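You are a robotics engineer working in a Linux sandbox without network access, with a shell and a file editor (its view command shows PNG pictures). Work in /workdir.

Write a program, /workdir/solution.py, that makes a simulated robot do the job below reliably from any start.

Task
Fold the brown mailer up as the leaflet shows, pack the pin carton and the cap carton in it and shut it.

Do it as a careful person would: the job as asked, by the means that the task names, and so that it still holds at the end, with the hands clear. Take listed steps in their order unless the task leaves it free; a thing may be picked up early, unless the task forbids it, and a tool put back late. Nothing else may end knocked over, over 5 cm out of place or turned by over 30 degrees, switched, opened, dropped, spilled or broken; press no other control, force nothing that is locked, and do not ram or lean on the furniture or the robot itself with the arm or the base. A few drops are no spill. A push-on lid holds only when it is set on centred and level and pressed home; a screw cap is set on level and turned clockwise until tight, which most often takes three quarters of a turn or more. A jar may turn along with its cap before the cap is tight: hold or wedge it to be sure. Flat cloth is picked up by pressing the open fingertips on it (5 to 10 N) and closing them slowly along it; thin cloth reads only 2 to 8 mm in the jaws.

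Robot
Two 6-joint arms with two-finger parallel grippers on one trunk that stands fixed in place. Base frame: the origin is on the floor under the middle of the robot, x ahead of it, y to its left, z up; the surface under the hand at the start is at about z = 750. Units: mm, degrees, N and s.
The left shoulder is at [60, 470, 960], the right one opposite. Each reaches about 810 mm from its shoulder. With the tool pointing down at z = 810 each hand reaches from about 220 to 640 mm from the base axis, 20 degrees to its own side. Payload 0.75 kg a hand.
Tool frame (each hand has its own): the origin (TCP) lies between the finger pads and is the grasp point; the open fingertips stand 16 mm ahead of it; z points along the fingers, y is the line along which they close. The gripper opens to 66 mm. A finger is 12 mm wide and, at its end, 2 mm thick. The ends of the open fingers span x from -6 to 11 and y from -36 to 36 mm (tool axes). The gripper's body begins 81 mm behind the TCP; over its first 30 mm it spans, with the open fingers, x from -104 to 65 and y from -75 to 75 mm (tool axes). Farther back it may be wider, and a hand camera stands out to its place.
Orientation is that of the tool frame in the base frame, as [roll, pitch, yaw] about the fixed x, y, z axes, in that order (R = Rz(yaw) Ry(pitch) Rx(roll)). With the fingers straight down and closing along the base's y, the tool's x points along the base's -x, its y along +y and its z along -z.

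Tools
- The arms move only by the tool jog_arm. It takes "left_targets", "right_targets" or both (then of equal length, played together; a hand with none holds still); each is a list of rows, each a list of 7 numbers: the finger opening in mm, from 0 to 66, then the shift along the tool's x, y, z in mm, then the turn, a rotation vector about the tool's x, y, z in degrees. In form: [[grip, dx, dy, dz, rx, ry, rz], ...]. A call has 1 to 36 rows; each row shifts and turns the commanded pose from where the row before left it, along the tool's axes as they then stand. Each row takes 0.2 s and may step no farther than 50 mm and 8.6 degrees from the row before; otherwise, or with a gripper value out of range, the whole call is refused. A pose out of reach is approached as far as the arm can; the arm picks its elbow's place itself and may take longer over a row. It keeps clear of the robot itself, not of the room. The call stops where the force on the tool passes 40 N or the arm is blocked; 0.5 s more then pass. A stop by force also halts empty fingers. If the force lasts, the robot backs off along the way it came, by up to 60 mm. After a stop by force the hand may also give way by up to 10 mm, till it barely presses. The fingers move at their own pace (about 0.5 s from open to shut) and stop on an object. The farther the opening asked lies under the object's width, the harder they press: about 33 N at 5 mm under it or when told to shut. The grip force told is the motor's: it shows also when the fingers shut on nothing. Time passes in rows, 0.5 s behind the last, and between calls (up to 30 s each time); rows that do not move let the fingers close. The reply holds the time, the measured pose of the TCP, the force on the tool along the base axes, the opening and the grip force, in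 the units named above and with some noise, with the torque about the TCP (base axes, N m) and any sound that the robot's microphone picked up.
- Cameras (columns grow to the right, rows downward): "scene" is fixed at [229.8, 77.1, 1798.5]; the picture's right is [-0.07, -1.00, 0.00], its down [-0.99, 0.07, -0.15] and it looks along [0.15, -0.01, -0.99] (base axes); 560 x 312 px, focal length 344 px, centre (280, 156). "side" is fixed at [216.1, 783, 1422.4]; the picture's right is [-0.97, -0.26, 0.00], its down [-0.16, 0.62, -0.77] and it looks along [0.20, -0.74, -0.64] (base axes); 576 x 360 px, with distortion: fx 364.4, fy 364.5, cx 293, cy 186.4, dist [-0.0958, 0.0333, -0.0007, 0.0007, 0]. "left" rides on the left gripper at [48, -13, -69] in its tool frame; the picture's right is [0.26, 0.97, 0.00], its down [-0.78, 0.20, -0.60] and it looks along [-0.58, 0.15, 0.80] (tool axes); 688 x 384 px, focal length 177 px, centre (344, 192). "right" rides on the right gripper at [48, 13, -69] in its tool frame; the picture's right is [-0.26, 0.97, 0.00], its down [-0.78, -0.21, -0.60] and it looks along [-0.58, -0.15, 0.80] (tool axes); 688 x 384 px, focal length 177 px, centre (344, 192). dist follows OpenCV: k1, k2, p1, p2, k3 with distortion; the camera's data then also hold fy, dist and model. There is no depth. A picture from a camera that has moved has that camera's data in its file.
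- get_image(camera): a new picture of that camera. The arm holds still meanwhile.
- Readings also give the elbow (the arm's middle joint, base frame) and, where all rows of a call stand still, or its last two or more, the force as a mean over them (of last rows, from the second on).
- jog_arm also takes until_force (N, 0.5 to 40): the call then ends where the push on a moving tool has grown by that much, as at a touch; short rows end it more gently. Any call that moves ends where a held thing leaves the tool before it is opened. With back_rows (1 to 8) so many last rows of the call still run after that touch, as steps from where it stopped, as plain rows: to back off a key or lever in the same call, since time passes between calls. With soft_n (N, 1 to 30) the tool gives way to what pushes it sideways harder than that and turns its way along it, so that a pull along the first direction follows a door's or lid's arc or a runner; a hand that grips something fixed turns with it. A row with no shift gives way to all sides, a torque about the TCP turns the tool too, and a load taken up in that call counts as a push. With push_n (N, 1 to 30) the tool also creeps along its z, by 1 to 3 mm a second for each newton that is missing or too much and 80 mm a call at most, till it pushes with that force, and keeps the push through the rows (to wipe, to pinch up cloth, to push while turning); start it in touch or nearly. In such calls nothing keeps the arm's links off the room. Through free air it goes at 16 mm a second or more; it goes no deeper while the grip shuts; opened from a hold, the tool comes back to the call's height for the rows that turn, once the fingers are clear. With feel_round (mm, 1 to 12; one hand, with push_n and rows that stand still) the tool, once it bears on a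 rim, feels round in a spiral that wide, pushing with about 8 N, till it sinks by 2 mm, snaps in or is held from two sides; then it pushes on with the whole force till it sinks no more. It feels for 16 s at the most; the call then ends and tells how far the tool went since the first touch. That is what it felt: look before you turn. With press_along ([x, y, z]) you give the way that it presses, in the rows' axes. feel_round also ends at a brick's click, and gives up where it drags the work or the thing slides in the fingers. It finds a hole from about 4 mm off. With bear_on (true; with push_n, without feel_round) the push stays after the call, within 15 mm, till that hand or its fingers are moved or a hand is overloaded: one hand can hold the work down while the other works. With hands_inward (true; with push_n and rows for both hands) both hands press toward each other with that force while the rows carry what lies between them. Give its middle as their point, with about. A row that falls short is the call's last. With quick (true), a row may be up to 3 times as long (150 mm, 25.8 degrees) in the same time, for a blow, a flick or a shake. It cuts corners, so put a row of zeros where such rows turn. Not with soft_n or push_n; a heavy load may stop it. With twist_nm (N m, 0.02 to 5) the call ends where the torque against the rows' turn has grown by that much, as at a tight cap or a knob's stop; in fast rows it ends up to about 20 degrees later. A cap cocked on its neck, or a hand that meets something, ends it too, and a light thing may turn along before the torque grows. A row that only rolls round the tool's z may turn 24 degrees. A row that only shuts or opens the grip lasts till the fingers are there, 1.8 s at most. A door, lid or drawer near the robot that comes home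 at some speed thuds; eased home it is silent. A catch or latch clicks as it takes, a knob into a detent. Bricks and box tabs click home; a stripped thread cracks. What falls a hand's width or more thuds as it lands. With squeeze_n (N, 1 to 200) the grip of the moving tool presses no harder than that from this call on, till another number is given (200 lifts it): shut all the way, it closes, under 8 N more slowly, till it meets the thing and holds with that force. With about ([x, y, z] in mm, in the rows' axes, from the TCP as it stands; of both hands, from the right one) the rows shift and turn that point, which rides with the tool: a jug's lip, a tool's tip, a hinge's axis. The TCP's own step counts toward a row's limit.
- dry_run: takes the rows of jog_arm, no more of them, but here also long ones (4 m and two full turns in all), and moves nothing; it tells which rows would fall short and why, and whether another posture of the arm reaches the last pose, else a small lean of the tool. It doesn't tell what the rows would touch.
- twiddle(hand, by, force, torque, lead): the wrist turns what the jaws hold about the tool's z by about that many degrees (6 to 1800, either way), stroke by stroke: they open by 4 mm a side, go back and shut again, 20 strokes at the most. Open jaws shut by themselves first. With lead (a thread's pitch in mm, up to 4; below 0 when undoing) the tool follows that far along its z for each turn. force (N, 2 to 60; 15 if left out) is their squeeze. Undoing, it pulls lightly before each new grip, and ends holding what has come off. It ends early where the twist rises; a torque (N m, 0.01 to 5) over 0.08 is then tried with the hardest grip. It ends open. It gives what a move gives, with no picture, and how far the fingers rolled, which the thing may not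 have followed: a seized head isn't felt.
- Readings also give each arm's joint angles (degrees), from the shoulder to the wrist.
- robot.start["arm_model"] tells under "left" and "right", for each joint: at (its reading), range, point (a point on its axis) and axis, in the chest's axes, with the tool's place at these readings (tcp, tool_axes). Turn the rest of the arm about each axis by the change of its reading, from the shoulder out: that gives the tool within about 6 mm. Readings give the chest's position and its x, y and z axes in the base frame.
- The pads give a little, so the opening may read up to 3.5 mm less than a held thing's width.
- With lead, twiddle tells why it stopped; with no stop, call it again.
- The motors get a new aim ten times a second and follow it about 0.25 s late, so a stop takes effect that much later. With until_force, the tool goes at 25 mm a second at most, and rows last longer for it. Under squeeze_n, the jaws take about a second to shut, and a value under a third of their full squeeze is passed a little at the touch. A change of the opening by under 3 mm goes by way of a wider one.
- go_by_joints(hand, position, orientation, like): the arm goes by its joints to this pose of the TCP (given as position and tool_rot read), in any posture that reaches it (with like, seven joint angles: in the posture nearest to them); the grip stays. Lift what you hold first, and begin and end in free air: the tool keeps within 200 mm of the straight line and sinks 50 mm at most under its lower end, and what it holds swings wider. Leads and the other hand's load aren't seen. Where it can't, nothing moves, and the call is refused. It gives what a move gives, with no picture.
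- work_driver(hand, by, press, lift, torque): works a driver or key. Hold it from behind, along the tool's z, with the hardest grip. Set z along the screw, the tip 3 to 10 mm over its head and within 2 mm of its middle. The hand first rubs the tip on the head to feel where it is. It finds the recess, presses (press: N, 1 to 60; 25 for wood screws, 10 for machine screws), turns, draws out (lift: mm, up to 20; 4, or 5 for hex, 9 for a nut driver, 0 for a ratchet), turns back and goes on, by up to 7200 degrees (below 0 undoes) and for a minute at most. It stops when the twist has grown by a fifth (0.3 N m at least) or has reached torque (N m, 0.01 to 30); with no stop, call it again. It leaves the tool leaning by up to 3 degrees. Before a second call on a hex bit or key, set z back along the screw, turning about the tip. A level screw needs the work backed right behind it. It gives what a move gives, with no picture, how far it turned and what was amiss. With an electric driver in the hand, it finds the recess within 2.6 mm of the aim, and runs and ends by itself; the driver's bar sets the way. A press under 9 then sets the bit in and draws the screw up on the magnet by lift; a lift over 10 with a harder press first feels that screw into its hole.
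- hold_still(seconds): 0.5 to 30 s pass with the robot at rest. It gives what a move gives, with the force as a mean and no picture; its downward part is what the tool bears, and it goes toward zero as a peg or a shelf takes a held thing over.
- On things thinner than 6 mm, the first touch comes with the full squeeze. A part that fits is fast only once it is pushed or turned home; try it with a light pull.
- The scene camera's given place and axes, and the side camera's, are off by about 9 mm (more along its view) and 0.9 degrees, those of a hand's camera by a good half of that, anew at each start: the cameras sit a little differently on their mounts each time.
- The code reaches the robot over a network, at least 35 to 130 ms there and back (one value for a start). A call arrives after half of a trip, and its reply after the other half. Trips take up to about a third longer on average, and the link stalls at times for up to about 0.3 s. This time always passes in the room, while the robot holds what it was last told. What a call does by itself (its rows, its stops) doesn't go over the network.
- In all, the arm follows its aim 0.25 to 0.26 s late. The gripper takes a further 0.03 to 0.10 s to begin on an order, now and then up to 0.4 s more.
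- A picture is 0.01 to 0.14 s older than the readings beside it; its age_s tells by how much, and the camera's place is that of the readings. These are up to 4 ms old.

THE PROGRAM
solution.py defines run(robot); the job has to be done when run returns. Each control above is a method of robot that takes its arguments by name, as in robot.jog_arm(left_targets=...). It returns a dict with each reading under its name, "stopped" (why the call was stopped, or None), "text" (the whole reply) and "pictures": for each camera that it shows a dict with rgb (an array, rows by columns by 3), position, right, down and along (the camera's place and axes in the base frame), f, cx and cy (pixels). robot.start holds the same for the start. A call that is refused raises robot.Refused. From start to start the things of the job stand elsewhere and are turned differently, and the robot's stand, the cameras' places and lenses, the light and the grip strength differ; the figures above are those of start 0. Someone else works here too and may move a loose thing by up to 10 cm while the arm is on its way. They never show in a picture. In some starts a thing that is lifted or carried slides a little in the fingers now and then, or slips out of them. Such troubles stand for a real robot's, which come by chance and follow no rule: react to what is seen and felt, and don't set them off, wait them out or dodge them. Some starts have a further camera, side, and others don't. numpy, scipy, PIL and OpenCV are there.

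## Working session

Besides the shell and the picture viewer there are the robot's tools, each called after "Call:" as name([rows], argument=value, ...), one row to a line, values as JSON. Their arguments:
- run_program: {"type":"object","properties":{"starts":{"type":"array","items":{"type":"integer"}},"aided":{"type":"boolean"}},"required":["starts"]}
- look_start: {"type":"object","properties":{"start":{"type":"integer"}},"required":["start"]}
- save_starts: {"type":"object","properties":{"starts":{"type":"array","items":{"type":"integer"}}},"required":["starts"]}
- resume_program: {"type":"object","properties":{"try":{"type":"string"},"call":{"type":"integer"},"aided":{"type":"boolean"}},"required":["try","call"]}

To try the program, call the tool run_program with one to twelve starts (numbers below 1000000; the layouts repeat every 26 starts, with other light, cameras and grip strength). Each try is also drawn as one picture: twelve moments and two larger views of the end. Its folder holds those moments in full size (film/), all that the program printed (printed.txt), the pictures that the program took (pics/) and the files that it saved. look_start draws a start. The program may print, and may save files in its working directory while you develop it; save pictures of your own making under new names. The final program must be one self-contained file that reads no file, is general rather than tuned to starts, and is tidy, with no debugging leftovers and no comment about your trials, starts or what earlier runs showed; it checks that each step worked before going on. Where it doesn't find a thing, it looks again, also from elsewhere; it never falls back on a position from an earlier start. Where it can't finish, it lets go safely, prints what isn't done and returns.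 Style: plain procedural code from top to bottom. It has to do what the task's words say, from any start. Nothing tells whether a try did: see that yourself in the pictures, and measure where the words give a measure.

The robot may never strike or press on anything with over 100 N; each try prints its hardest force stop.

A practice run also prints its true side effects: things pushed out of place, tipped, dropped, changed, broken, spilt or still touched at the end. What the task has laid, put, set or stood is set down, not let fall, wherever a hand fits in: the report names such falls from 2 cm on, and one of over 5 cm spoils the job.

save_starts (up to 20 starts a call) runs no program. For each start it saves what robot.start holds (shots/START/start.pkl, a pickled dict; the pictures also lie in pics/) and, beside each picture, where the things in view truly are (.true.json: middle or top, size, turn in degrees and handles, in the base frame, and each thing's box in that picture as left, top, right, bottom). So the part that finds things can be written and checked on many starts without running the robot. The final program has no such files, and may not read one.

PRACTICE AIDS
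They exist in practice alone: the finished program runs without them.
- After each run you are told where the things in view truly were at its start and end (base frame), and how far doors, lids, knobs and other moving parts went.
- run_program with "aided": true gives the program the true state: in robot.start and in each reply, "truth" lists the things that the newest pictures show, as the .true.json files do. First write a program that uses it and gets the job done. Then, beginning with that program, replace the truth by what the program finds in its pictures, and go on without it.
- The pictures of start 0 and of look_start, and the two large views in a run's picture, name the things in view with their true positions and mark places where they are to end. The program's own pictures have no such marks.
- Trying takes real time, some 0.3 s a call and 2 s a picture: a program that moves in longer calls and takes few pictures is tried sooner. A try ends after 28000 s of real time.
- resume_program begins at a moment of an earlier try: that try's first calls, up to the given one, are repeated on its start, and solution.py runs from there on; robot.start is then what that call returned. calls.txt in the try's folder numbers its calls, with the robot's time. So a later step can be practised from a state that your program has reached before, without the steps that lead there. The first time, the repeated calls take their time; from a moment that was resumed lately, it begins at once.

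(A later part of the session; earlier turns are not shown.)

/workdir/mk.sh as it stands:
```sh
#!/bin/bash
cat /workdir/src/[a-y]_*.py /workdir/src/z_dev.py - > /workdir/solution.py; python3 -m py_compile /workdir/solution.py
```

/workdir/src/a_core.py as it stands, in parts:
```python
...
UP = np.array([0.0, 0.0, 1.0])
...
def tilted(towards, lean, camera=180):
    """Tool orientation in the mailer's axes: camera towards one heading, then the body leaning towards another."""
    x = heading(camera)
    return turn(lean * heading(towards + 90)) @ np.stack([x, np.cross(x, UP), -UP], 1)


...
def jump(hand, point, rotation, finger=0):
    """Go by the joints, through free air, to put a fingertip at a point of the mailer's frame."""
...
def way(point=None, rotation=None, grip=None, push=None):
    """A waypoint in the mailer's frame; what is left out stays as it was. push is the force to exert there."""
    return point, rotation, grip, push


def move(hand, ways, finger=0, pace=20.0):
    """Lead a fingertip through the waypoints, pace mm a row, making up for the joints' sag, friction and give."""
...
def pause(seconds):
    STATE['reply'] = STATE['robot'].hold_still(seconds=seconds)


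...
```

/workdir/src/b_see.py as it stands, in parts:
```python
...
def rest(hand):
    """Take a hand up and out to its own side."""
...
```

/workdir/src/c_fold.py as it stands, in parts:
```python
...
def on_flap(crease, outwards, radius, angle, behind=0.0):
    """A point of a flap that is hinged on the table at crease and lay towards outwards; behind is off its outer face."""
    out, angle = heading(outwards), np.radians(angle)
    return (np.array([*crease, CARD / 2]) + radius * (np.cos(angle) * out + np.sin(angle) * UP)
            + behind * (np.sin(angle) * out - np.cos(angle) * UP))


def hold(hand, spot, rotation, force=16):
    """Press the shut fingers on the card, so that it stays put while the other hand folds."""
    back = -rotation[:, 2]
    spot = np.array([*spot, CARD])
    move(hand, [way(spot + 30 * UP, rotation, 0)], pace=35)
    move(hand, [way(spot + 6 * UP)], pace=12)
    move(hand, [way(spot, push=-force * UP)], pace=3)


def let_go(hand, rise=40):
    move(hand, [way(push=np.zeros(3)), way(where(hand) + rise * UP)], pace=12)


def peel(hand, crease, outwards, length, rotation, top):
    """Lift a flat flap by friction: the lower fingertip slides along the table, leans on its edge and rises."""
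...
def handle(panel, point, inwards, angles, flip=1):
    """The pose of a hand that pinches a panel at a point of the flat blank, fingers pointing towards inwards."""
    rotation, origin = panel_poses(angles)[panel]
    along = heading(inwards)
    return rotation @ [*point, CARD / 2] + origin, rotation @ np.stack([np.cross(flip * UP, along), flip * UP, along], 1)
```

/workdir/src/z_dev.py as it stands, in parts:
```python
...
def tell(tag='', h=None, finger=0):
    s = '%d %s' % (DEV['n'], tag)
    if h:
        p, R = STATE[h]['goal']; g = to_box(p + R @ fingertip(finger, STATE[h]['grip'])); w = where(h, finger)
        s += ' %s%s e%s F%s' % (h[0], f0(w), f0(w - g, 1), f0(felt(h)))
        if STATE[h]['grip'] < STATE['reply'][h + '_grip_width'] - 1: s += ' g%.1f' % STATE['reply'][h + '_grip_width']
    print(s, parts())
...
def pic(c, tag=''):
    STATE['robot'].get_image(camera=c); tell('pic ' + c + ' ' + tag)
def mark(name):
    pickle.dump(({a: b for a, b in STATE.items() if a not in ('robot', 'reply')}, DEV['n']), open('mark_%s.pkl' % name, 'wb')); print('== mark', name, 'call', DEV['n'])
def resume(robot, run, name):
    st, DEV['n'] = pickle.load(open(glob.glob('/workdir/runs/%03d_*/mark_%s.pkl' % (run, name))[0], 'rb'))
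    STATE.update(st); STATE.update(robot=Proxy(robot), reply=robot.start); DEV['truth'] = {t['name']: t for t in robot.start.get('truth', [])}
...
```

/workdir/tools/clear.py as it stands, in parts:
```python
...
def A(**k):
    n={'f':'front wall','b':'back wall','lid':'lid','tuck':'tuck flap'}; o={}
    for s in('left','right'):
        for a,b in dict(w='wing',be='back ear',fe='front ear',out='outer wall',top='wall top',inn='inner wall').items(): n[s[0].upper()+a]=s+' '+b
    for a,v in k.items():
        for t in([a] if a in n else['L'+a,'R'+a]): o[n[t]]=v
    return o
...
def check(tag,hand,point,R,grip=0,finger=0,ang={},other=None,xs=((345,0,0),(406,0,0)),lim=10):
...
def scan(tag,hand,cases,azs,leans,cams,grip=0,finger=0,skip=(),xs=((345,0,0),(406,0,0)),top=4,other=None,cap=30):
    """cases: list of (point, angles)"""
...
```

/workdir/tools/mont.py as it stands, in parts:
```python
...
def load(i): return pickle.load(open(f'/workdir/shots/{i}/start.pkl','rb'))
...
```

View /workdir/start0/pics/000_side.png

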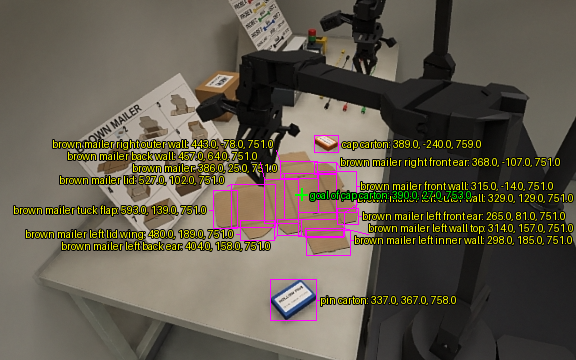

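```bash
cd /workdir; ls runs; ls runs/023_start5 runs/023_start5/film; cat runs/023_start5/printed.txt; ls view tools; nproc; python3 -c "
import json;print(json.dumps(json.load(open('shots/5/pics/'+sorted(__import__('os').listdir('shots/5/pics'))[2])))[:200])"; ls shots/5 shots/5/pics
```

```text
003_start0
004_start0
005_start0
006_start15
007_start15
008_start15
009_start15
010_start15
011_start15
012_start15
013_start15
014_start15
015_start5
016_start23
016_start5
017_start5
018_start5
019_start5
020_start5
021_start5
022_start5
023_start5
runs/023_start5:
calls.txt
film
film.png
log.pkl
mark_wing.pkl
p30_right.pkl
p49_right.pkl
pics
printed.txt
solution.py

runs/023_start5/film:
00_30s.png
01_35s.png
02_40s.png
03_47s.png
04_56s.png
05_62s.png
06_62s.png
07_69s.png
08_75s.png
09_80s.png
10_86s.png
11_89s.png
30 pic right  [-3 0 2 y0] 
34 edge r(176 -127 -1) e(1.5 0.8 0.2) F(3 -10 1) [-3 2 2 y0] 
36 lift r(175 -112 34) e(0.5 1.4 0.4) F(2 -5 4) [-3 2 2 y0] Rlidw=43
39 off r(172 -142 5) e(2.1 -0.1 0.7) F(2 0 -2) [-3 2 2 y0] Rlidw=19
40 under r(171 -91 5) e(1.1 -4.7 -2.1) F(-2 -2 -0) [-3 2 2 y0] Rlidw=37
43 clamp r(172 -85 9) e(2.3 -0.9 0.1) F(1 2 0) g1.8 [-3 2 2 y0] Rlidw=45
1.8
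48 hold l(-28 56 6) e(-0.4 0.6 3.6) F(-1 1 22) [-2 3 1 y0] Rlidw=45
49 pic right  [-2 3 1 y0] Rlidw=45
== mark wing call 49
50 th30 r(155 -89 60) e(2.8 -3.1 -4.2) F(1 1 -3) g1.8 [-3 2 2 y-1] Rlidw=27 b=24 lid=7
51 th70 r(98 -90 111) e(6.2 -3.4 -2.0) F(1 -1 -2) g1.8 [-3 2 1 y-1] Rlidw=2 b=63 lid=7
TROUBLE the right hand cannot reach there
51  [-3 2 1 y-1] Rlidw=2 b=63 lid=7
tools:
cal1.py
cal2.py
cal3.py
cal4.py
clear.py
geo.py
lib0.py
lib1.py
mont.py
shape.py
t1.py
t2.py
t3.py
t4.py
v.py
vis.py

view:
a.png
scenes0.png
scenes1.png
scenes2.png
sides.png
2
{"time_s": 0.0, "things": [{"name": "brown mailer", "centre": [347.0, 13.0, 751.0], "size": [176.0, 103.0, 3.0], "yaw": -97.0, "tilt": 0, "foot_top_z": [750.0, 753.0], "box": [216, 39, 330, 144]}, {"n
shots/5:
pics
start.pkl

shots/5/pics:
000_left.json
000_left.png
000_left.true.json
000_right.json
000_right.png
000_right.true.json
000_scene.json
000_scene.png
000_scene.true.json
000_side.json
000_side.png
000_side.true.json
```

View /workdir/runs/023_start5/film.png

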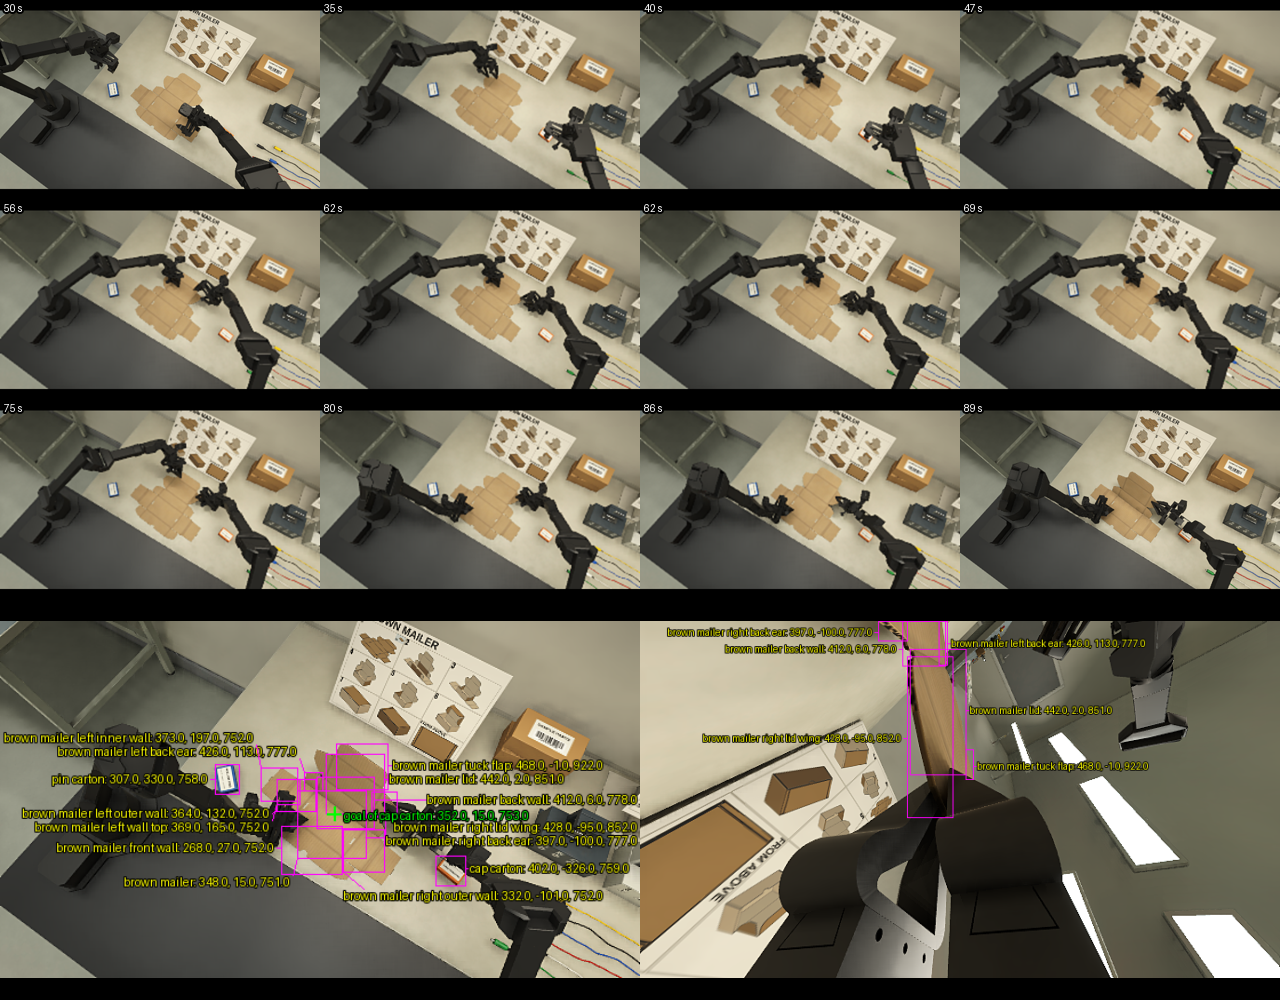

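```bash
cd /workdir; cat > tools/t5.py <<'E'
exec(open('/workdir/tools/clear.py').read()); exec(open('/workdir/src/c_fold.py').read())
for wing_end,inw in((0,90),(20,90),(40,90),(0,105),(20,105),(20,75)):
  print('wing',wing_end,'inwards',inw)
  for b,lid in((0,0),(70,0),(105,-25),(140,-50)):
    an={'back wall':b,'lid':lid,'right wing':np.interp(b,[0,70],[45,wing_end])}
    p,R=handle('right wing',(170,-87),inw,an)
    check(' b%d'%b,'right',p,R,0,0,{k:v for k,v in an.items()},other=((-28,55,2.6),tilted(150,48,-90),0,0))
E
python3 tools/t5.py
```

```text
wing 0 inwards 90
 b0 [ 53.  74.  60.  47. -14.][64. 50. 51. 56. -2.] f+1/Rwing 0; t+1/Rwing 0; f-1/Rwing 0; t-1/Rwing 0
 b70 [  47.  102.  111.   78. -131.][  53.   87.  106.   77. -121.] f+1/Rwing 0; t+1/Rwing 0; f-1/Rwing 0; t-1/Rwing 0
 b105 [  42.  113.  115.   79. -148.][  47.   99.  109.   77. -139.] f+1/Rwing 0; t+1/Rwing 0; f-1/Rwing 0; t-1/Rwing 0
 b140 [  43.  120.  119.   82. -165.][  47.  107.  113.   79. -156.] f+1/Rwing 0; t+1/Rwing 0; f-1/Rwing 0; t-1/Rwing 0
wing 20 inwards 90
 b0 [ 53.  74.  60.  47. -14.][64. 50. 51. 56. -2.] f+1/Rwing 0; t+1/Rwing 0; f-1/Rwing 0; t-1/Rwing 0
 b70 [  37.  118.  135.   65. -143.][  42.  105.  127.   61. -135.] f+1/Rwing 0; t+1/Rwing 0; f-1/Rwing 0; t-1/Rwing 0
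 b105 [  36.  127.  143.   72. -160.][  39.  115.  135.   68. -153.] f+1/Rwing 0; t+1/Rwing 0; f-1/Rwing 0; t-1/Rwing 0
 b140 BAD[  41.  132.  150.   83. -176.]BAD[  43.  122.  142.   77. -170.] f+1/Rwing 0; t+1/Rwing 0; f-1/Rwing 0; t-1/Rwing 0
wing 40 inwards 90
 b0 [ 53.  74.  60.  47. -14.][64. 50. 51. 56. -2.] f+1/Rwing 0; t+1/Rwing 0; f-1/Rwing 0; t-1/Rwing 0
 b70 BAD[  30.  125.  169.   53. -160.][  35.  114.  159.   48. -154.] f+1/Rwing 0; t+1/Rwing 0; f-1/Rwing 0; t-1/Rwing 0
 b105 BAD[  32.  133.  179.   68. -172.]BAD[  35.  123.  170.   62. -168.] f+1/Rwing 0; t+1/Rwing 0; f-1/Rwing 0; t-1/Rwing 0
 b140 BAD[  40.  135. -174.   85.  179.]BAD[  41.  127.  177.   79. -179.] f+1/Rwing 0; t+1/Rwing 0; f-1/Rwing 0; t-1/Rwing 0
wing 0 inwards 105
 b0 [64. 51. 51. 70. -2.]BAD[83. 12. 47. 85. 12.] f+1/Rwing 0; t+1/Rwing 0; f-1/Rwing 0; t-1/Rwing 0
 b70 [  41.   99.   95.   67. -118.][  48.   83.   89.   69. -108.] f+1/Rwing 0; t+1/Rwing 0; f-1/Rwing 0; t-1/Rwing 0
 b105 [  34.  112.  102.   64. -136.][  40.   98.   96.   65. -127.] f+1/Rwing 0; t+1/Rwing 0; f-1/Rwing 0; t-1/Rwing 0
 b140 [  33.  122.  112.   64. -156.][  38.  109.  104.   63. -147.] f+1/Rwing 0; t+1/Rwing 0; f-1/Rwing 0; t-1/Rwing 0
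wing 20 inwards 105
 b0 [64. 51. 51. 70. -2.]BAD[83. 12. 47. 85. 12.] f+1/Rwing 0; t+1/Rwing 0; f-1/Rwing 0; t-1/Rwing 0
 b70 [  31.  114.  115.   48. -126.][  37.  100.  105.   48. -115.] f+1/Rwing 0; t+1/Rwing 0; f-1/Rwing 0; t-1/Rwing 0
 b105 [  26.  126.  132.   51. -148.][  32.  114.  121.   49. -139.] f+1/Rwing 0; t+1/Rwing 0; f-1/Rwing 0; t-1/Rwing 0
 b140 BAD[  29.  134.  147.   60. -170.][  33.  123.  137.   56. -163.] f+1/Rwing 0; t+1/Rwing 0; f-1/Rwing 0; t-1/Rwing 0
wing 20 inwards 75
 b0 [ 47.  89.  82.  27. -34.][ 55.  72.  65.  33. -17.] f+1/Rwing 0; t+1/Rwing 0; f-1/Rwing 0; t-1/Rwing 0
 b70 [  46.  117.  147.   83. -152.][  49.  105.  141.   77. -145.] f+1/Rwing 0; t+1/Rwing 0; f-1/Rwing 0; t-1/Rwing 0
 b105 [  46.  124.  150.   93. -165.][  49.  112.  144.   86. -159.] f+1/Rwing 0; t+1/Rwing 0; f-1/Rwing 0; t-1/Rwing 0
 b140 BAD[  52.  125.  151.  103. -179.]BAD[  53.  115.  145.   96. -173.] f+1/Rwing 0; t+1/Rwing 0; f-1/Rwing 0; t-1/Rwing 0
```

```bash
cd /workdir; ./mk.sh <<'E'
def trial(robot):
    resume(robot,23,'wing'); h='right'
    def at(b): return way(*handle('right wing',(170,-87),90,{'back wall':b,'lid':np.interp(b,[55,140],[0,-58]),'right wing':np.interp(b,[0,70],[45,0])}))
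    for lo,hi in((5,70),(75,110),(115,140)):
        move(h,[at(b) for b in range(lo,hi+1,5)],pace=11); tell('th%d'%hi,h)
    pic('side'); pause(8); tell('held',h)
    move(h,[way(*handle('right wing',(170,-87),90,{'back wall':b,'lid':np.interp(b,[85,140],[-30,-58])})) for b in range(135,80,-5)],pace=11); tell('back',h)
    move(h,[way(grip=40),way((80,-170,115))]); pic('side'); tell('hold','left'); mark('back')
    pause(10); pic('scene')
E
```

```text
(no output)
```

Call:
resume_program(try="023_start5", call=49, aided=true)

```text
start 5: the program ran to its end; ended at 117 s after 10 calls; force stops 0; side effects: sample mailer is still touched; picture: runs/024_start5/film.png
truly, at the start (base frame, mm): brown mailer middle [347.0, 13.0, 751.0], turned -97.0 degrees; pin carton middle [307.0, 330.0, 758.0], turned -135.0 degrees; brown mailer inside top [351.0, 13.0, 753.0], turned -97.0 degrees; cap carton middle [402.0, -326.0, 759.0], turned 80.0 degrees; brown mailer right inner wall middle [324.0, -168.0, 751.0], turned to -0.0 degrees (shut 90.0, open 0.0); brown mailer right wall top middle [328.0, -136.0, 751.0], turned to -0.0 degrees (shut 90.0, open 0.0); brown mailer left outer wall middle [363.0, 130.0, 751.0], turned to -0.0 degrees (shut 90.0, open 0.0); brown mailer right back ear middle [412.0, -103.0, 751.0], turned to 0.0 degrees (shut 90.0, open 0.0); brown mailer left front ear middle [282.0, 130.0, 751.0], turned to -0.0 degrees (shut 90.0, open 0.0); brown mailer right outer wall middle [332.0, -104.0, 751.0], turned to -0.0 degrees (shut 90.0, open 0.0); brown mailer left wall top middle [367.0, 163.0, 751.0], turned to -0.0 degrees (shut 90.0, open 0.0); brown mailer left inner wall middle [371.0, 195.0, 751.0], turned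 to -0.0 degrees (shut 90.0, open 0.0); brown mailer left back ear middle [440.0, 110.0, 751.0], turned to 0.0 degrees (shut 90.0, open 0.0); brown mailer right lid wing middle [494.0, -105.0, 751.0], turned to 0.0 degrees (shut 90.0, open 0.0); brown mailer front wall middle [267.0, 24.0, 751.0], turned to 0.0 degrees (shut 90.0, open 0.0); brown mailer right front ear middle [255.0, -83.0, 751.0], turned to -0.0 degrees (shut 90.0, open 0.0)
truly, at the end (base frame, mm): brown mailer middle [345.0, 14.0, 751.0], turned -99.0 degrees; pin carton middle [307.0, 330.0, 758.0], turned -135.0 degrees; brown mailer inside top [349.0, 13.0, 753.0], turned -99.0 degrees; cap carton middle [402.0, -326.0, 759.0], turned 80.0 degrees; brown mailer left front ear middle [283.0, 133.0, 752.0], turned to 0.1 degrees (shut 90.0, open 0.0); brown mailer left outer wall middle [364.0, 130.0, 752.0], turned to 0.2 degrees (shut 90.0, open 0.0); brown mailer front wall middle [265.0, 27.0, 752.0], turned to 0.1 degrees (shut 90.0, open 0.0); brown mailer right lid wing middle [445.0, -101.0, 839.0], turned to 15.3 degrees (shut 90.0, open 0.0); brown mailer left wall top middle [369.0, 163.0, 752.0], turned to -0.0 degrees (shut 90.0, open 0.0); brown mailer left back ear middle [430.0, 109.0, 773.0], turned to 0.1 degrees (shut 90.0, open 0.0); brown mailer right back ear middle [396.0, -103.0, 773.0], turned to 0.1 degrees (shut 90.0, open 0.0); brown mailer back wall middle [414.0, 3.0, 774.0], turned to 50.7 degrees (shut 90.0, open 0.0); brown mailer left inner wall middle [374.0, 194.0, 752.0], turned to -0.0 degrees (shut 90.0, open 0.0); brown mailer right inner wall middle [316.0, -166.0, 752.0], turned to -0.0 degrees (shut 90.0, open 0.0); brown mailer right wall top middle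 [321.0, -135.0, 752.0], turned to -0.0 degrees (shut 90.0, open 0.0); brown mailer right outer wall middle [326.0, -103.0, 752.0], turned to 0.0 degrees (shut 90.0, open 0.0)
truly, parts that move: brown mailer right inner wall turns from 90 (shut) to 0 (open) degrees: -0 at the start, -0 to -0 on the way, -0 at the end; brown mailer right wall top turns from 90 (shut) to 0 (open) degrees: -0 at the start, -0 to -0 on the way, -0 at the end; brown mailer left outer wall turns from 90 (shut) to 0 (open) degrees: -0 at the start, -0 to 0.2 on the way, 0.2 at the end; brown mailer right back ear turns from 90 (shut) to 0 (open) degrees: 0 at the start, 0 to 0.1 on the way, 0.1 at the end; brown mailer left front ear turns from 90 (shut) to 0 (open) degrees: -0 at the start, -0 to 0.1 on the way, 0.1 at the end; brown mailer right outer wall turns from 90 (shut) to 0 (open) degrees: -0 at the start, -0 to -0 on the way, 0 at the end; brown mailer left wall top turns from 90 (shut) to 0 (open) degrees: -0 at the start, -0 to -0 on the way, -0 at the end; brown mailer left inner wall turns from 90 (shut) to 0 (open) degrees: -0 at the start, -0 to -0 on the way, -0 at the end
50 th70 r(109 -93 105) e(7.7 -6.0 -3.0) F(1 -2 -2) g1.9 [-5 2 2 y-1] Rlidw=2 b=58 lid=3
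51 th110 r(69 -94 120) e(20.2 -7.2 6.1) F(7 1 1) g2.3 [-5 1 1 y-2] Rlidw=1 b=81 lid=-4
52 th140 r(44 -93 122) e(29.8 -6.0 23.8) F(5 -6 14) g1.9 [-5 1 1 y-2] Rlidw=2 b=94 lid=-7
53 pic side  [-5 1 1 y-2] Rlidw=2 b=94 lid=-7
54 held r(43 -93 122) e(28.4 -5.9 23.7) F(3 -6 14) g1.9 [-5 1 1 y-2] Rlidw=2 b=96 lid=-9
55 back r(102 -95 107) e(11.2 -8.0 -1.5) F(2 -3 -2) g1.9 [-5 1 1 y-2] Rlidw=1 b=67 lid=-10
57 pic side  [-5 1 1 y-2] Rlidw=15 b=51
57 hold l(-29 55 6) e(-0.8 -0.2 3.2) F(-0 1 22) [-5 1 1 y-2] Rlidw=15 b=51
== mark back call 57
59 pic scene  [-5 1 1 y-2] Rlidw=15 b=51
```

```bash
cd /workdir; cat > tools/t5.py <<'E'
exec(open('/workdir/tools/clear.py').read()); exec(open('/workdir/src/c_fold.py').read())
for sp in((-35,75),(-40,82),(-10,80),(-30,110),(0,110),(20,110)):
    scan('hold %s'%(sp,),'left',[((*sp,2.6),A(b=b,lid=l)) for b,l in((100,0),(125,5),(140,0),(140,12))],range(70,171,10),(35,42,48),(180,90,-90,-135,135),top=3)
for b in(45,70,95,120,140):
    scan('push %d'%b,'right',[(on_flap((51.5,-72),0,48,b,3),A(b=b,lid=0,Rw=15))],range(-120,1,15),(30,45,60,70,80,90),(180,-135,-90,-45,0,45,90,135),skip=('back wall',),top=6,cap=12)
E
time python3 tools/t5.py
```

```text
hold (-35, 75) [(0, 70, 35, 180), (0, 70, 35, 90), (0, 70, 35, -90)]
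hold (-40, 82) [(0, 70, 35, 180), (0, 70, 35, 90), (0, 70, 35, -90)]
hold (-10, 80) [(0, 70, 35, 180), (0, 70, 35, 90), (0, 70, 35, -90)]
hold (-30, 110) [(11, 90, 48, 90), (10, 80, 48, 90), (10, 90, 48, 180)]
hold (0, 110) [(9, 110, 48, 180), (7, 100, 48, 180), (7, 100, 48, 90)]
hold (20, 110) [(0, 70, 35, 180), (0, 70, 35, 90), (0, 70, 35, -90)]
push 45 [(4, -120, 30, -135), (4, -120, 30, -45), (4, -120, 30, 45), (4, -120, 30, 135), (3, -120, 30, 180), (3, -120, 30, 0)]
push 70 [(1, -120, 60, 0), (0, -120, 30, 180), (0, -120, 30, -135), (0, -120, 30, -90), (0, -120, 30, -45), (0, -120, 30, 0)]
push 95 [(8, -45, 45, 180), (7, -45, 45, -90), (7, -45, 45, 0), (7, -45, 45, 90), (4, -60, 45, 180), (4, -45, 45, -135)]
push 120 [(12, -45, 30, 180), (12, -45, 30, -90), (12, -45, 30, 0), (12, -45, 30, 90), (12, -30, 30, 180), (12, -30, 30, -135)]
push 140 [(12, -75, 30, 180), (12, -75, 30, -135), (12, -75, 30, -90), (12, -75, 30, -45), (12, -75, 30, 45), (12, -75, 30, 90)]
real	0m28.420s
user	0m26.187s
sys	0m2.270s
```

```bash
cd /workdir; cat > tools/t5.py <<'E'
exec(open('/workdir/tools/clear.py').read()); exec(open('/workdir/src/c_fold.py').read())
import functools
ck=functools.partial(check,xs=((345,0,0),(357,0,0)))
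H=((0,135,2.6),tilted(90,42,90),66,0)
for inw in(75,85):
  for b in(0,20,45):
    an={'back wall':b,'right wing':np.interp(b,[0,70],[45,0])}
    ck('%d b%d'%(inw,b),'right',*handle('right wing',(170,-87),inw,an,-1),0,0,an,other=H)
for inw in(110,120,130):
  for b in(45,70,90,115,140):
    an={'back wall':b,'right wing':np.interp(b,[0,70],[45,0])}
    ck('%d b%d'%(inw,b),'right',*handle('right wing',(170,-87),inw,an,-1),0,0,an,other=H)
for bb in(120,135,145):
  for l in(35,42):
    for c in (90,-90):
      for b in(100,120,140): ck('hold %d %d %d b%d'%(bb,l,c,b),'left',(0,bb,2.6),tilted(90,l,c),66,0,A(b=b))
E
time python3 tools/t5.py | sed 's/[ft][+-]1.Rwing 0;*//g'
```

```text
75 b0 [ 46.  91.  84.  27. 144.][ 48.  88.  80.  28. 147.]    
75 b20 [ 44. 104. 132.  42.  85.][ 45. 101. 130.  41.  87.]    
75 b45 [ 49. 108. 138.  72.  58.][ 50. 105. 137.  71.  60.]     dummy/table -10
85 b0 [ 50.  82.  66.  39. 160.][ 51.  78.  64.  40. 162.]    
85 b20 [ 44.  98. 108.  41. 106.][ 45.  95. 106.  41. 108.]    
85 b45 [ 46. 105. 124.  64.  67.][ 47. 103. 123.  64.  69.]     dummy/table 5
110 b45 [ 44.  90.  84.  59. 101.][ 45.  87.  82.  59. 103.]    
110 b70 [40. 98. 89. 65. 66.][41. 95. 88. 65. 68.]    
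110 b90 [ 31. 113. 101.  58.  37.][ 33. 111.  99.  58.  39.]    
110 b115 [ 28. 129. 125.  57.  -6.][ 29. 126. 123.  56.  -4.]    
110 b140 [ 35. 137. 148.  71. -48.][ 36. 135. 145.  70. -46.]    
120 b45 [ 46.  80.  69.  64. 115.][ 48.  77.  68.  65. 117.]    
120 b70 [38. 94. 76. 62. 78.][39. 90. 75. 63. 80.]    
120 b90 [ 27. 111.  89.  49.  50.][ 28. 109.  88.  49.  52.]    
120 b115 [ 22. 130. 127.  42.  -3.][ 23. 128. 124.  42.  -1.]    
120 b140 [ 30. 140. 162.  61. -51.][ 30. 138. 160.  60. -50.]    
130 b45 [ 50.  69.  57.  72. 126.][ 52.  64.  56.  73. 128.]    
130 b70 [37. 88. 62. 62. 91.][39. 84. 61. 63. 93.]    
130 b90 [ 24. 108.  73.  42.  67.][ 26. 106.  72.  43.  69.]    
130 b115 [ 17. 129. 126.  27.   3.][ 18. 127. 122.  27.   6.]    
130 b140 BAD[ 25. 140. 179.  51. -57.]BAD[ 26. 139. 177.  50. -56.]    
hold 120 35 90 b100 [ 31. 117. -74.  28. 118.][ 32. 115. -71.  29. 115.] f+1/Lback ear 0; dummy/Lwing 4; motor/Lwing 7
hold 120 35 90 b120 [ 31. 117. -74.  28. 118.][ 32. 115. -71.  29. 115.] f+1/Lback ear 0; t+1/Lback ear 0
hold 120 35 90 b140 [ 31. 117. -74.  28. 118.][ 32. 115. -71.  29. 115.] f+1/Lback ear 5; t+1/Lback ear 0; f-1/Lwing 9
hold 120 35 -90 b100 [ 31. 118. -75.  28. -60.][ 32. 115. -72.  29. -63.] f-1/Lback ear 0; cam/Lwing 7
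hold 120 35 -90 b120 [ 31. 118. -75.  28. -60.][ 32. 115. -72.  29. -63.] f-1/Lback ear 0; t-1/Lback ear 0; cam/Lwing 0
hold 120 35 -90 b140 [ 31. 118. -75.  28. -60.][ 32. 115. -72.  29. -63.] f-1/Lback ear 5; t-1/Lback ear 0
hold 120 42 90 b100 [ 33. 119. -90.  33. 136.][ 34. 117. -87.  33. 133.] f+1/Lback ear 0; dummy/Lwing 9
hold 120 42 90 b120 [ 33. 119. -90.  33. 136.][ 34. 117. -87.  33. 133.] f+1/Lback ear 0; t+1/Lback ear 0
hold 120 42 90 b140 [ 33. 119. -90.  33. 136.][ 34. 117. -87.  33. 133.] f+1/Lback ear 5; t+1/Lback ear 0
hold 120 42 -90 b100 [ 33. 120. -91.  33. -43.][ 34. 118. -88.  34. -45.] f-1/Lback ear 0; dummy/table 7
hold 120 42 -90 b120 [ 33. 120. -91.  33. -43.][ 34. 118. -88.  34. -45.] f-1/Lback ear 0; t-1/Lback ear 0; cam/Lwing 6; dummy/table 7
hold 120 42 -90 b140 [ 33. 120. -91.  33. -43.][ 34. 118. -88.  34. -45.] f-1/Lback ear 5; t-1/Lback ear 0; dummy/table 7
hold 135 35 90 b100 [ 30. 119. -75.  28. 121.][ 31. 117. -72.  29. 118.] f+1/Lback ear 8; dummy/Lwing 8
hold 135 35 90 b120 [ 30. 119. -75.  28. 121.][ 31. 117. -72.  29. 118.] f+1/Lback ear 8
hold 135 35 90 b140 [ 30. 119. -75.  28. 121.][ 31. 117. -72.  29. 118.] 
hold 135 35 -90 b100 [ 31. 120. -76.  28. -57.][ 31. 117. -73.  29. -60.] f-1/Lback ear 9
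hold 135 35 -90 b120 [ 31. 120. -76.  28. -57.][ 31. 117. -73.  29. -60.] f-1/Lback ear 9; cam/Lwing 8
hold 135 35 -90 b140 [ 31. 120. -76.  28. -57.][ 31. 117. -73.  29. -60.] 
hold 135 42 90 b100 [ 32. 121. -90.  34. 138.][ 33. 119. -87.  34. 135.] 
hold 135 42 90 b120 [ 32. 121. -90.  34. 138.][ 33. 119. -87.  34. 135.] 
hold 135 42 90 b140 [ 32. 121. -90.  34. 138.][ 33. 119. -87.  34. 135.] 
hold 135 42 -90 b100 [ 32. 122. -91.  34. -40.][ 33. 120. -88.  34. -43.] dummy/table 7
hold 135 42 -90 b120 [ 32. 122. -91.  34. -40.][ 33. 120. -88.  34. -43.] dummy/table 7
hold 135 42 -90 b140 [ 32. 122. -91.  34. -40.][ 33. 120. -88.  34. -43.] dummy/table 7
hold 145 35 90 b100 [ 30. 120. -76.  29. 123.][ 31. 118. -73.  30. 120.] 
hold 145 35 90 b120 [ 30. 120. -76.  29. 123.][ 31. 118. -73.  30. 120.] 
hold 145 35 90 b140 [ 30. 120. -76.  29. 123.][ 31. 118. -73.  30. 120.] 
hold 145 35 -90 b100 [ 30. 121. -77.  29. -55.][ 31. 119. -74.  30. -58.] 
hold 145 35 -90 b120 [ 30. 121. -77.  29. -55.][ 31. 119. -74.  30. -58.] 
hold 145 35 -90 b140 [ 30. 121. -77.  29. -55.][ 31. 119. -74.  30. -58.] 
hold 145 42 90 b100 [ 31. 123. -90.  34. 139.][ 32. 120. -87.  35. 137.] 
hold 145 42 90 b120 [ 31. 123. -90.  34. 139.][ 32. 120. -87.  35. 137.] 
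hold 145 42 90 b140 [ 31. 123. -90.  34. 139.][ 32. 120. -87.  35. 137.] 
hold 145 42 -90 b100 [ 32. 123. -91.  35. -39.][ 33. 121. -88.  35. -42.] dummy/table 7
hold 145 42 -90 b120 [ 32. 123. -91.  35. -39.][ 33. 121. -88.  35. -42.] dummy/table 7
hold 145 42 -90 b140 [ 32. 123. -91.  35. -39.][ 33. 121. -88.  35. -42.] dummy/table 7
real	0m2.393s
user	0m2.344s
sys	0m0.116s
```

```bash
cd /workdir; python3 - <<'E'
s=open('src/c_fold.py').read()
s=s.replace('''def hold(hand, spot, rotation, force=16):
    """Press the shut fingers on the card''','''def hold(hand, spot, rotation, force=16, grip=0):
    """Press the fingertips on the card''').replace("    back = -rotation[:, 2]\n","").replace("30 * UP, rotation, 0)], pace=35)","30 * UP, rotation, grip)], pace=35)")
open('src/c_fold.py','w').write(s)
E
cat > tools/t5.py <<'E'
exec(open('/workdir/tools/clear.py').read()); exec(open('/workdir/src/c_fold.py').read())
import functools
ck=functools.partial(check,xs=((345,0,0),(357,0,0)))
for d in(0,5,10):
  for l,p in((35,(172,-137,1)),(35,(172,-112,36)),(45,(170,-142,4)),(45,(170,-86,7))):
    ck('%d %d'%(d,l),'right',p,tilted(-90-d,l,-d),66 if l==35 else 44,1)
  print(tilted(-90-d,45,-d).round(2).tolist(), handle('right wing',(170,-87),90-d,{'right wing':45},-1)[1].round(2).tolist())
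E
python3 tools/t5.py
```

```text
0 35 BAD[ 48.  76.  44.  47. 179.]BAD[  50.   72.   43.   49. -179.] 
0 35 BAD[  47.   71.   40.   50. -173.]BAD[  49.   67.   39.   52. -172.] 
0 45 [ 48.  83.  61.  48. 161.][ 49.  79.  59.  49. 163.] 
0 45 BAD[ 51.  74.  59.  47. 169.]BAD[ 53.  70.  57.  48. 171.] 
[[1.0, 0.0, 0.0], [0.0, -0.71, 0.71], [0.0, -0.71, -0.71]] [[1.0, 0.0, 0.0], [-0.0, -0.71, 0.71], [0.0, -0.71, -0.71]]
5 35 BAD[  47.   78.   45.   43. -177.]BAD[  49.   75.   43.   45. -176.] 
5 35 BAD[  45.   74.   40.   46. -169.]BAD[  47.   70.   39.   48. -168.] 
5 45 [ 46.  86.  64.  43. 161.][ 48.  82.  63.  45. 163.] 
5 45 BAD[ 50.  78.  61.  42. 170.]BAD[ 51.  74.  59.  43. 172.] 
[[1.0, -0.06, 0.06], [-0.09, -0.7, 0.7], [0.0, -0.71, -0.71]] [[1.0, 0.0, 0.09], [-0.06, -0.71, 0.7], [0.06, -0.71, -0.7]]
10 35 BAD[  46.   81.   45.   39. -174.]BAD[  48.   77.   44.   41. -172.] 
10 35 [  44.   76.   40.   42. -165.][  46.   72.   39.   44. -164.] 
10 45 [ 45.  89.  68.  39. 161.][ 46.  86.  66.  40. 164.] 
10 45 BAD[ 48.  81.  64.  37. 171.]BAD[ 50.  77.  62.  38. 173.] 
[[0.98, -0.12, 0.12], [-0.17, -0.7, 0.7], [-0.0, -0.71, -0.71]] [[0.98, 0.0, 0.17], [-0.12, -0.71, 0.7], [0.12, -0.71, -0.7]]
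```

```bash
cd /workdir; ./mk.sh <<'E'
def trial(robot):
    resume(robot,17,'cal')
    rest('right')
    jump('left',(150,60,110),tilted(90,40))
    hold('left',(168,20),tilted(90,40),18)
    R=tilted(-90,35); h='right'
    jump(h,(173,-160,90),R,-1)
    f=peel(h,(175,-76.9),-90,49.5,R,44)
    pause(2)
    move(h,[way(push=(0,0,0))],f,8); move(h,[way((173,-145,35)),way((160,-170,70),grip=44)],f,20)
    def at(b,inw): return handle('right wing',(170,-87),inw,{'back wall':b,'lid':np.interp(b,[60,140],[0,-5]),'right wing':np.interp(b,[0,70],[45,0])},-1)
    p,R=at(0,80); f=1
    jump(h,(160,-170,70),R,f)
    move(h,[way((168,-143,8))],f,15); move(h,[way((168,-140,0),push=-2*UP)],f,4); tell('off',h,f)
    move(h,[way((170,-105,0)),way((170,-95,4),push=(0,0,0)),way((170,-86,7))],f,5); tell('under',h,f)
    move(h,[way(grip=10)],f,6); move(h,[way(p,R,0)],0,5); tell('clamp',h)
    let_go('left',70); move('left',[way((0,140,60),tilted(90,40,90),66)],pace=30); hold('left',(0,140),tilted(90,40,90),22,66); tell('hold','left')
    mark('wing')
    move(h,[way(*at(b,80)) for b in range(5,26,5)],pace=11); tell('25',h)
    move(h,[way(grip=10),way(),way(),way(*at(30,110)),way(grip=0),way(),way()],pace=11); tell('slip',h)
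    for lo,hi in((35,70),(75,110),(115,145)):
        move(h,[way(*at(b,110)) for b in range(lo,hi+1,5)],pace=11); tell('th%d'%hi,h)
    pic('side'); pause(8); tell('held',h)
    move(h,[way(*at(b,110)) for b in range(135,80,-5)],pace=11); tell('back',h)
    move(h,[way(grip=40),way((60,-170,150))]); pic('side'); tell('hold','left'); mark('back')
E
```

```text
(no output)
```

Call:
resume_program(try="017_start5", call=23, aided=true)

```text
start 5: the program ran to its end; ended at 117 s after 36 calls; force stops 0; side effects: sample mailer left side is still touched; picture: runs/025_start5/film.png
truly, at the start (base frame, mm): brown mailer middle [347.0, 13.0, 751.0], turned -97.0 degrees; pin carton middle [307.0, 330.0, 758.0], turned -135.0 degrees; brown mailer inside top [351.0, 13.0, 753.0], turned -97.0 degrees; cap carton middle [402.0, -326.0, 759.0], turned 80.0 degrees; brown mailer right inner wall middle [324.0, -168.0, 751.0], turned to -0.0 degrees (shut 90.0, open 0.0); brown mailer right wall top middle [328.0, -136.0, 751.0], turned to -0.0 degrees (shut 90.0, open 0.0); brown mailer left outer wall middle [363.0, 130.0, 751.0], turned to -0.0 degrees (shut 90.0, open 0.0); brown mailer right back ear middle [412.0, -103.0, 751.0], turned to 0.0 degrees (shut 90.0, open 0.0); brown mailer left front ear middle [282.0, 130.0, 751.0], turned to -0.0 degrees (shut 90.0, open 0.0); brown mailer right outer wall middle [332.0, -104.0, 751.0], turned to -0.0 degrees (shut 90.0, open 0.0); brown mailer left wall top middle [367.0, 163.0, 751.0], turned to -0.0 degrees (shut 90.0, open 0.0); brown mailer left inner wall middle [371.0, 195.0, 751.0], turned to -0.0 degrees (shut 90.0, open 0.0); brown mailer left back ear middle [440.0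, 110.0, 751.0], turned to 0.0 degrees (shut 90.0, open 0.0); brown mailer right lid wing middle [494.0, -105.0, 751.0], turned to 0.0 degrees (shut 90.0, open 0.0); brown mailer front wall middle [267.0, 24.0, 751.0], turned to 0.0 degrees (shut 90.0, open 0.0); brown mailer right front ear middle [255.0, -83.0, 751.0], turned to -0.0 degrees (shut 90.0, open 0.0)
truly, at the end (base frame, mm): brown mailer middle [347.0, 15.0, 752.0], turned -98.0 degrees; pin carton middle [307.0, 330.0, 758.0], turned -135.0 degrees; brown mailer inside top [351.0, 15.0, 753.0], turned -98.0 degrees; cap carton middle [402.0, -326.0, 759.0], turned 80.0 degrees; brown mailer left wall top middle [367.0, 165.0, 751.0], turned to 2.5 degrees (shut 90.0, open 0.0); brown mailer left outer wall middle [363.0, 132.0, 751.0], turned to -0.3 degrees (shut 90.0, open 0.0); brown mailer left inner wall middle [371.0, 197.0, 753.0], turned to -0.0 degrees (shut 90.0, open 0.0); brown mailer left back ear middle [418.0, 114.0, 779.0], turned to -1.4 degrees (shut 90.0, open 0.0); brown mailer left front ear middle [282.0, 133.0, 752.0], turned to 1.2 degrees (shut 90.0, open 0.0); brown mailer right lid wing middle [400.0, -91.0, 860.0], turned to 9.4 degrees (shut 90.0, open 0.0); brown mailer left lid wing middle [430.0, 104.0, 859.0], turned to 0.3 degrees (shut 90.0, open 0.0); brown mailer right back ear middle [389.0, -99.0, 779.0], turned to -1.1 degrees (shut 90.0, open 0.0); brown mailer back wall middle [403.0, 8.0, 781.0], turned to 79.2 degrees (shut 90.0, open 0.0); brown mailer right inner wall middle [322.0, -166.0, 752.0], turned to -0.0 degrees (shut 90.0, open 0.0); brown mailer right wall top middle [327.0, -134.0, 752.0], turned to -0.1 degrees (shut 90.0, open 0.0); brown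 mailer front wall middle [267.0, 26.0, 752.0], turned to 0.2 degrees (shut 90.0, open 0.0)
truly, parts that move: brown mailer right inner wall turns from 90 (shut) to 0 (open) degrees: -0 at the start, -0.6 to -0 on the way, -0 at the end; brown mailer right wall top turns from 90 (shut) to 0 (open) degrees: -0 at the start, -0.9 to -0 on the way, -0.1 at the end; brown mailer left outer wall turns from 90 (shut) to 0 (open) degrees: -0 at the start, -0.3 to 6.5 on the way, -0.3 at the end; brown mailer right back ear turns from 90 (shut) to 0 (open) degrees: 0 at the start, -3.5 to 0.1 on the way, -1.1 at the end; brown mailer left front ear turns from 90 (shut) to 0 (open) degrees: -0 at the start, -0 to 6.1 on the way, 1.2 at the end; brown mailer right outer wall turns from 90 (shut) to 0 (open) degrees: -0 at the start, -1.4 to 0.1 on the way, 0.1 at the end; brown mailer left wall top turns from 90 (shut) to 0 (open) degrees: -0 at the start, -0 to 3.2 on the way, 2.5 at the end; brown mailer left inner wall turns from 90 (shut) to 0 (open) degrees: -0 at the start, -0 to -0 on the way, -0 at the end
33 edge r(176 -126 -1) e(1.5 1.2 0.3) F(3 -11 1) [-2 2 2 y0] 
35 lift r(175 -110 35) e(-0.0 2.8 1.5) F(2 -4 3) [-2 3 2 y0] Rlidw=44
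41 off r(168 -142 -0) e(-0.2 -2.0 -0.1) F(-1 -0 2) [-2 3 2 y0] Rlidw=21
42 under r(172 -90 6) e(1.7 -3.9 -0.7) F(-0 -2 0) [-2 3 2 y0] Rlidw=38
44 clamp r(172 -85 10) e(1.8 -0.9 1.1) F(2 1 0) g1.8 [-2 3 2 y0] Rlidw=45
49 hold l(-1 141 8) e(-1.0 1.2 5.3) F(-2 -0 37) [-3 2 2 y0] Ltop=2 Rlidw=45
== mark wing call 49
50 25 r(159 -88 55) e(2.2 -2.1 -0.7) F(2 1 -1) g1.8 [-5 2 6 y-1 t3] Lbe=1 Lfe=3 Lout=3 Ltop=2 Rlidw=27 b=14 lid=11
51 slip r(153 -88 62) e(0.8 -1.7 -2.4) F(-1 0 0) g2.0 [-2 3 13 y0 t7] Lbe=5 Lfe=6 Lout=6 Ltop=3 Rlidw=20 Rout=-1 b=11 lid=14
52 th70 r(98 -89 113) e(5.6 -2.1 0.9) F(2 1 -1) g1.8 [-5 2 11 y-1 t5] Lbe=-2 Lfe=4 Lout=5 Ltop=3 Rlidw=-1 Rout=-1 b=58 lid=11
53 th110 r(22 -88 119) e(8.2 -1.3 5.3) F(2 -1 2) g1.8 [-5 2 8 y-1 t4] Lbe=-6 Lfe=4 Lout=4 Ltop=3 Rlidw=2 Rout=-1 lid=6
54 th145 r(-32 -93 77) e(10.0 -5.7 3.4) F(-1 -12 6) g1.9 [-5 2 5 y-1 t2] Lbe=-4 Lfe=2 Lout=2 Ltop=2 Rbe=-2 Rlidw=3 Rout=-1
55 pic side  [-5 2 5 y-1 t2] Lbe=-4 Lfe=2 Lout=2 Ltop=2 Rbe=-3 Rlidw=3 Rout=-1 lid=4
56 held r(-32 -93 77) e(10.1 -5.6 3.3) F(0 -9 4) g1.9 [-5 2 4 y-1 t2] Lbe=-4 Lfe=2 Lout=2 Ltop=2 Rbe=-4 Rlidw=3 Rout=-1 lid=4
57 back r(64 -92 115) e(0.3 -5.2 -4.3) F(-1 -3 -0) g1.8 [-4 3 6 y-1 t3] Lbe=-1 Lfe=2 Lout=2 Ltop=2 Rbe=-1 Rout=-1 b=82 lid=1
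59 pic side  [-4 2 2 y-1] Lbe=-1 Lfe=1 Ltop=2 Rbe=-1 Rlidw=9 b=79
59 hold l(-1 141 8) e(-0.6 1.1 5.6) F(-2 -0 34) [-4 2 2 y-1] Lbe=-1 Lfe=1 Ltop=2 Rbe=-1 Rlidw=9 b=79
== mark back call 59
```

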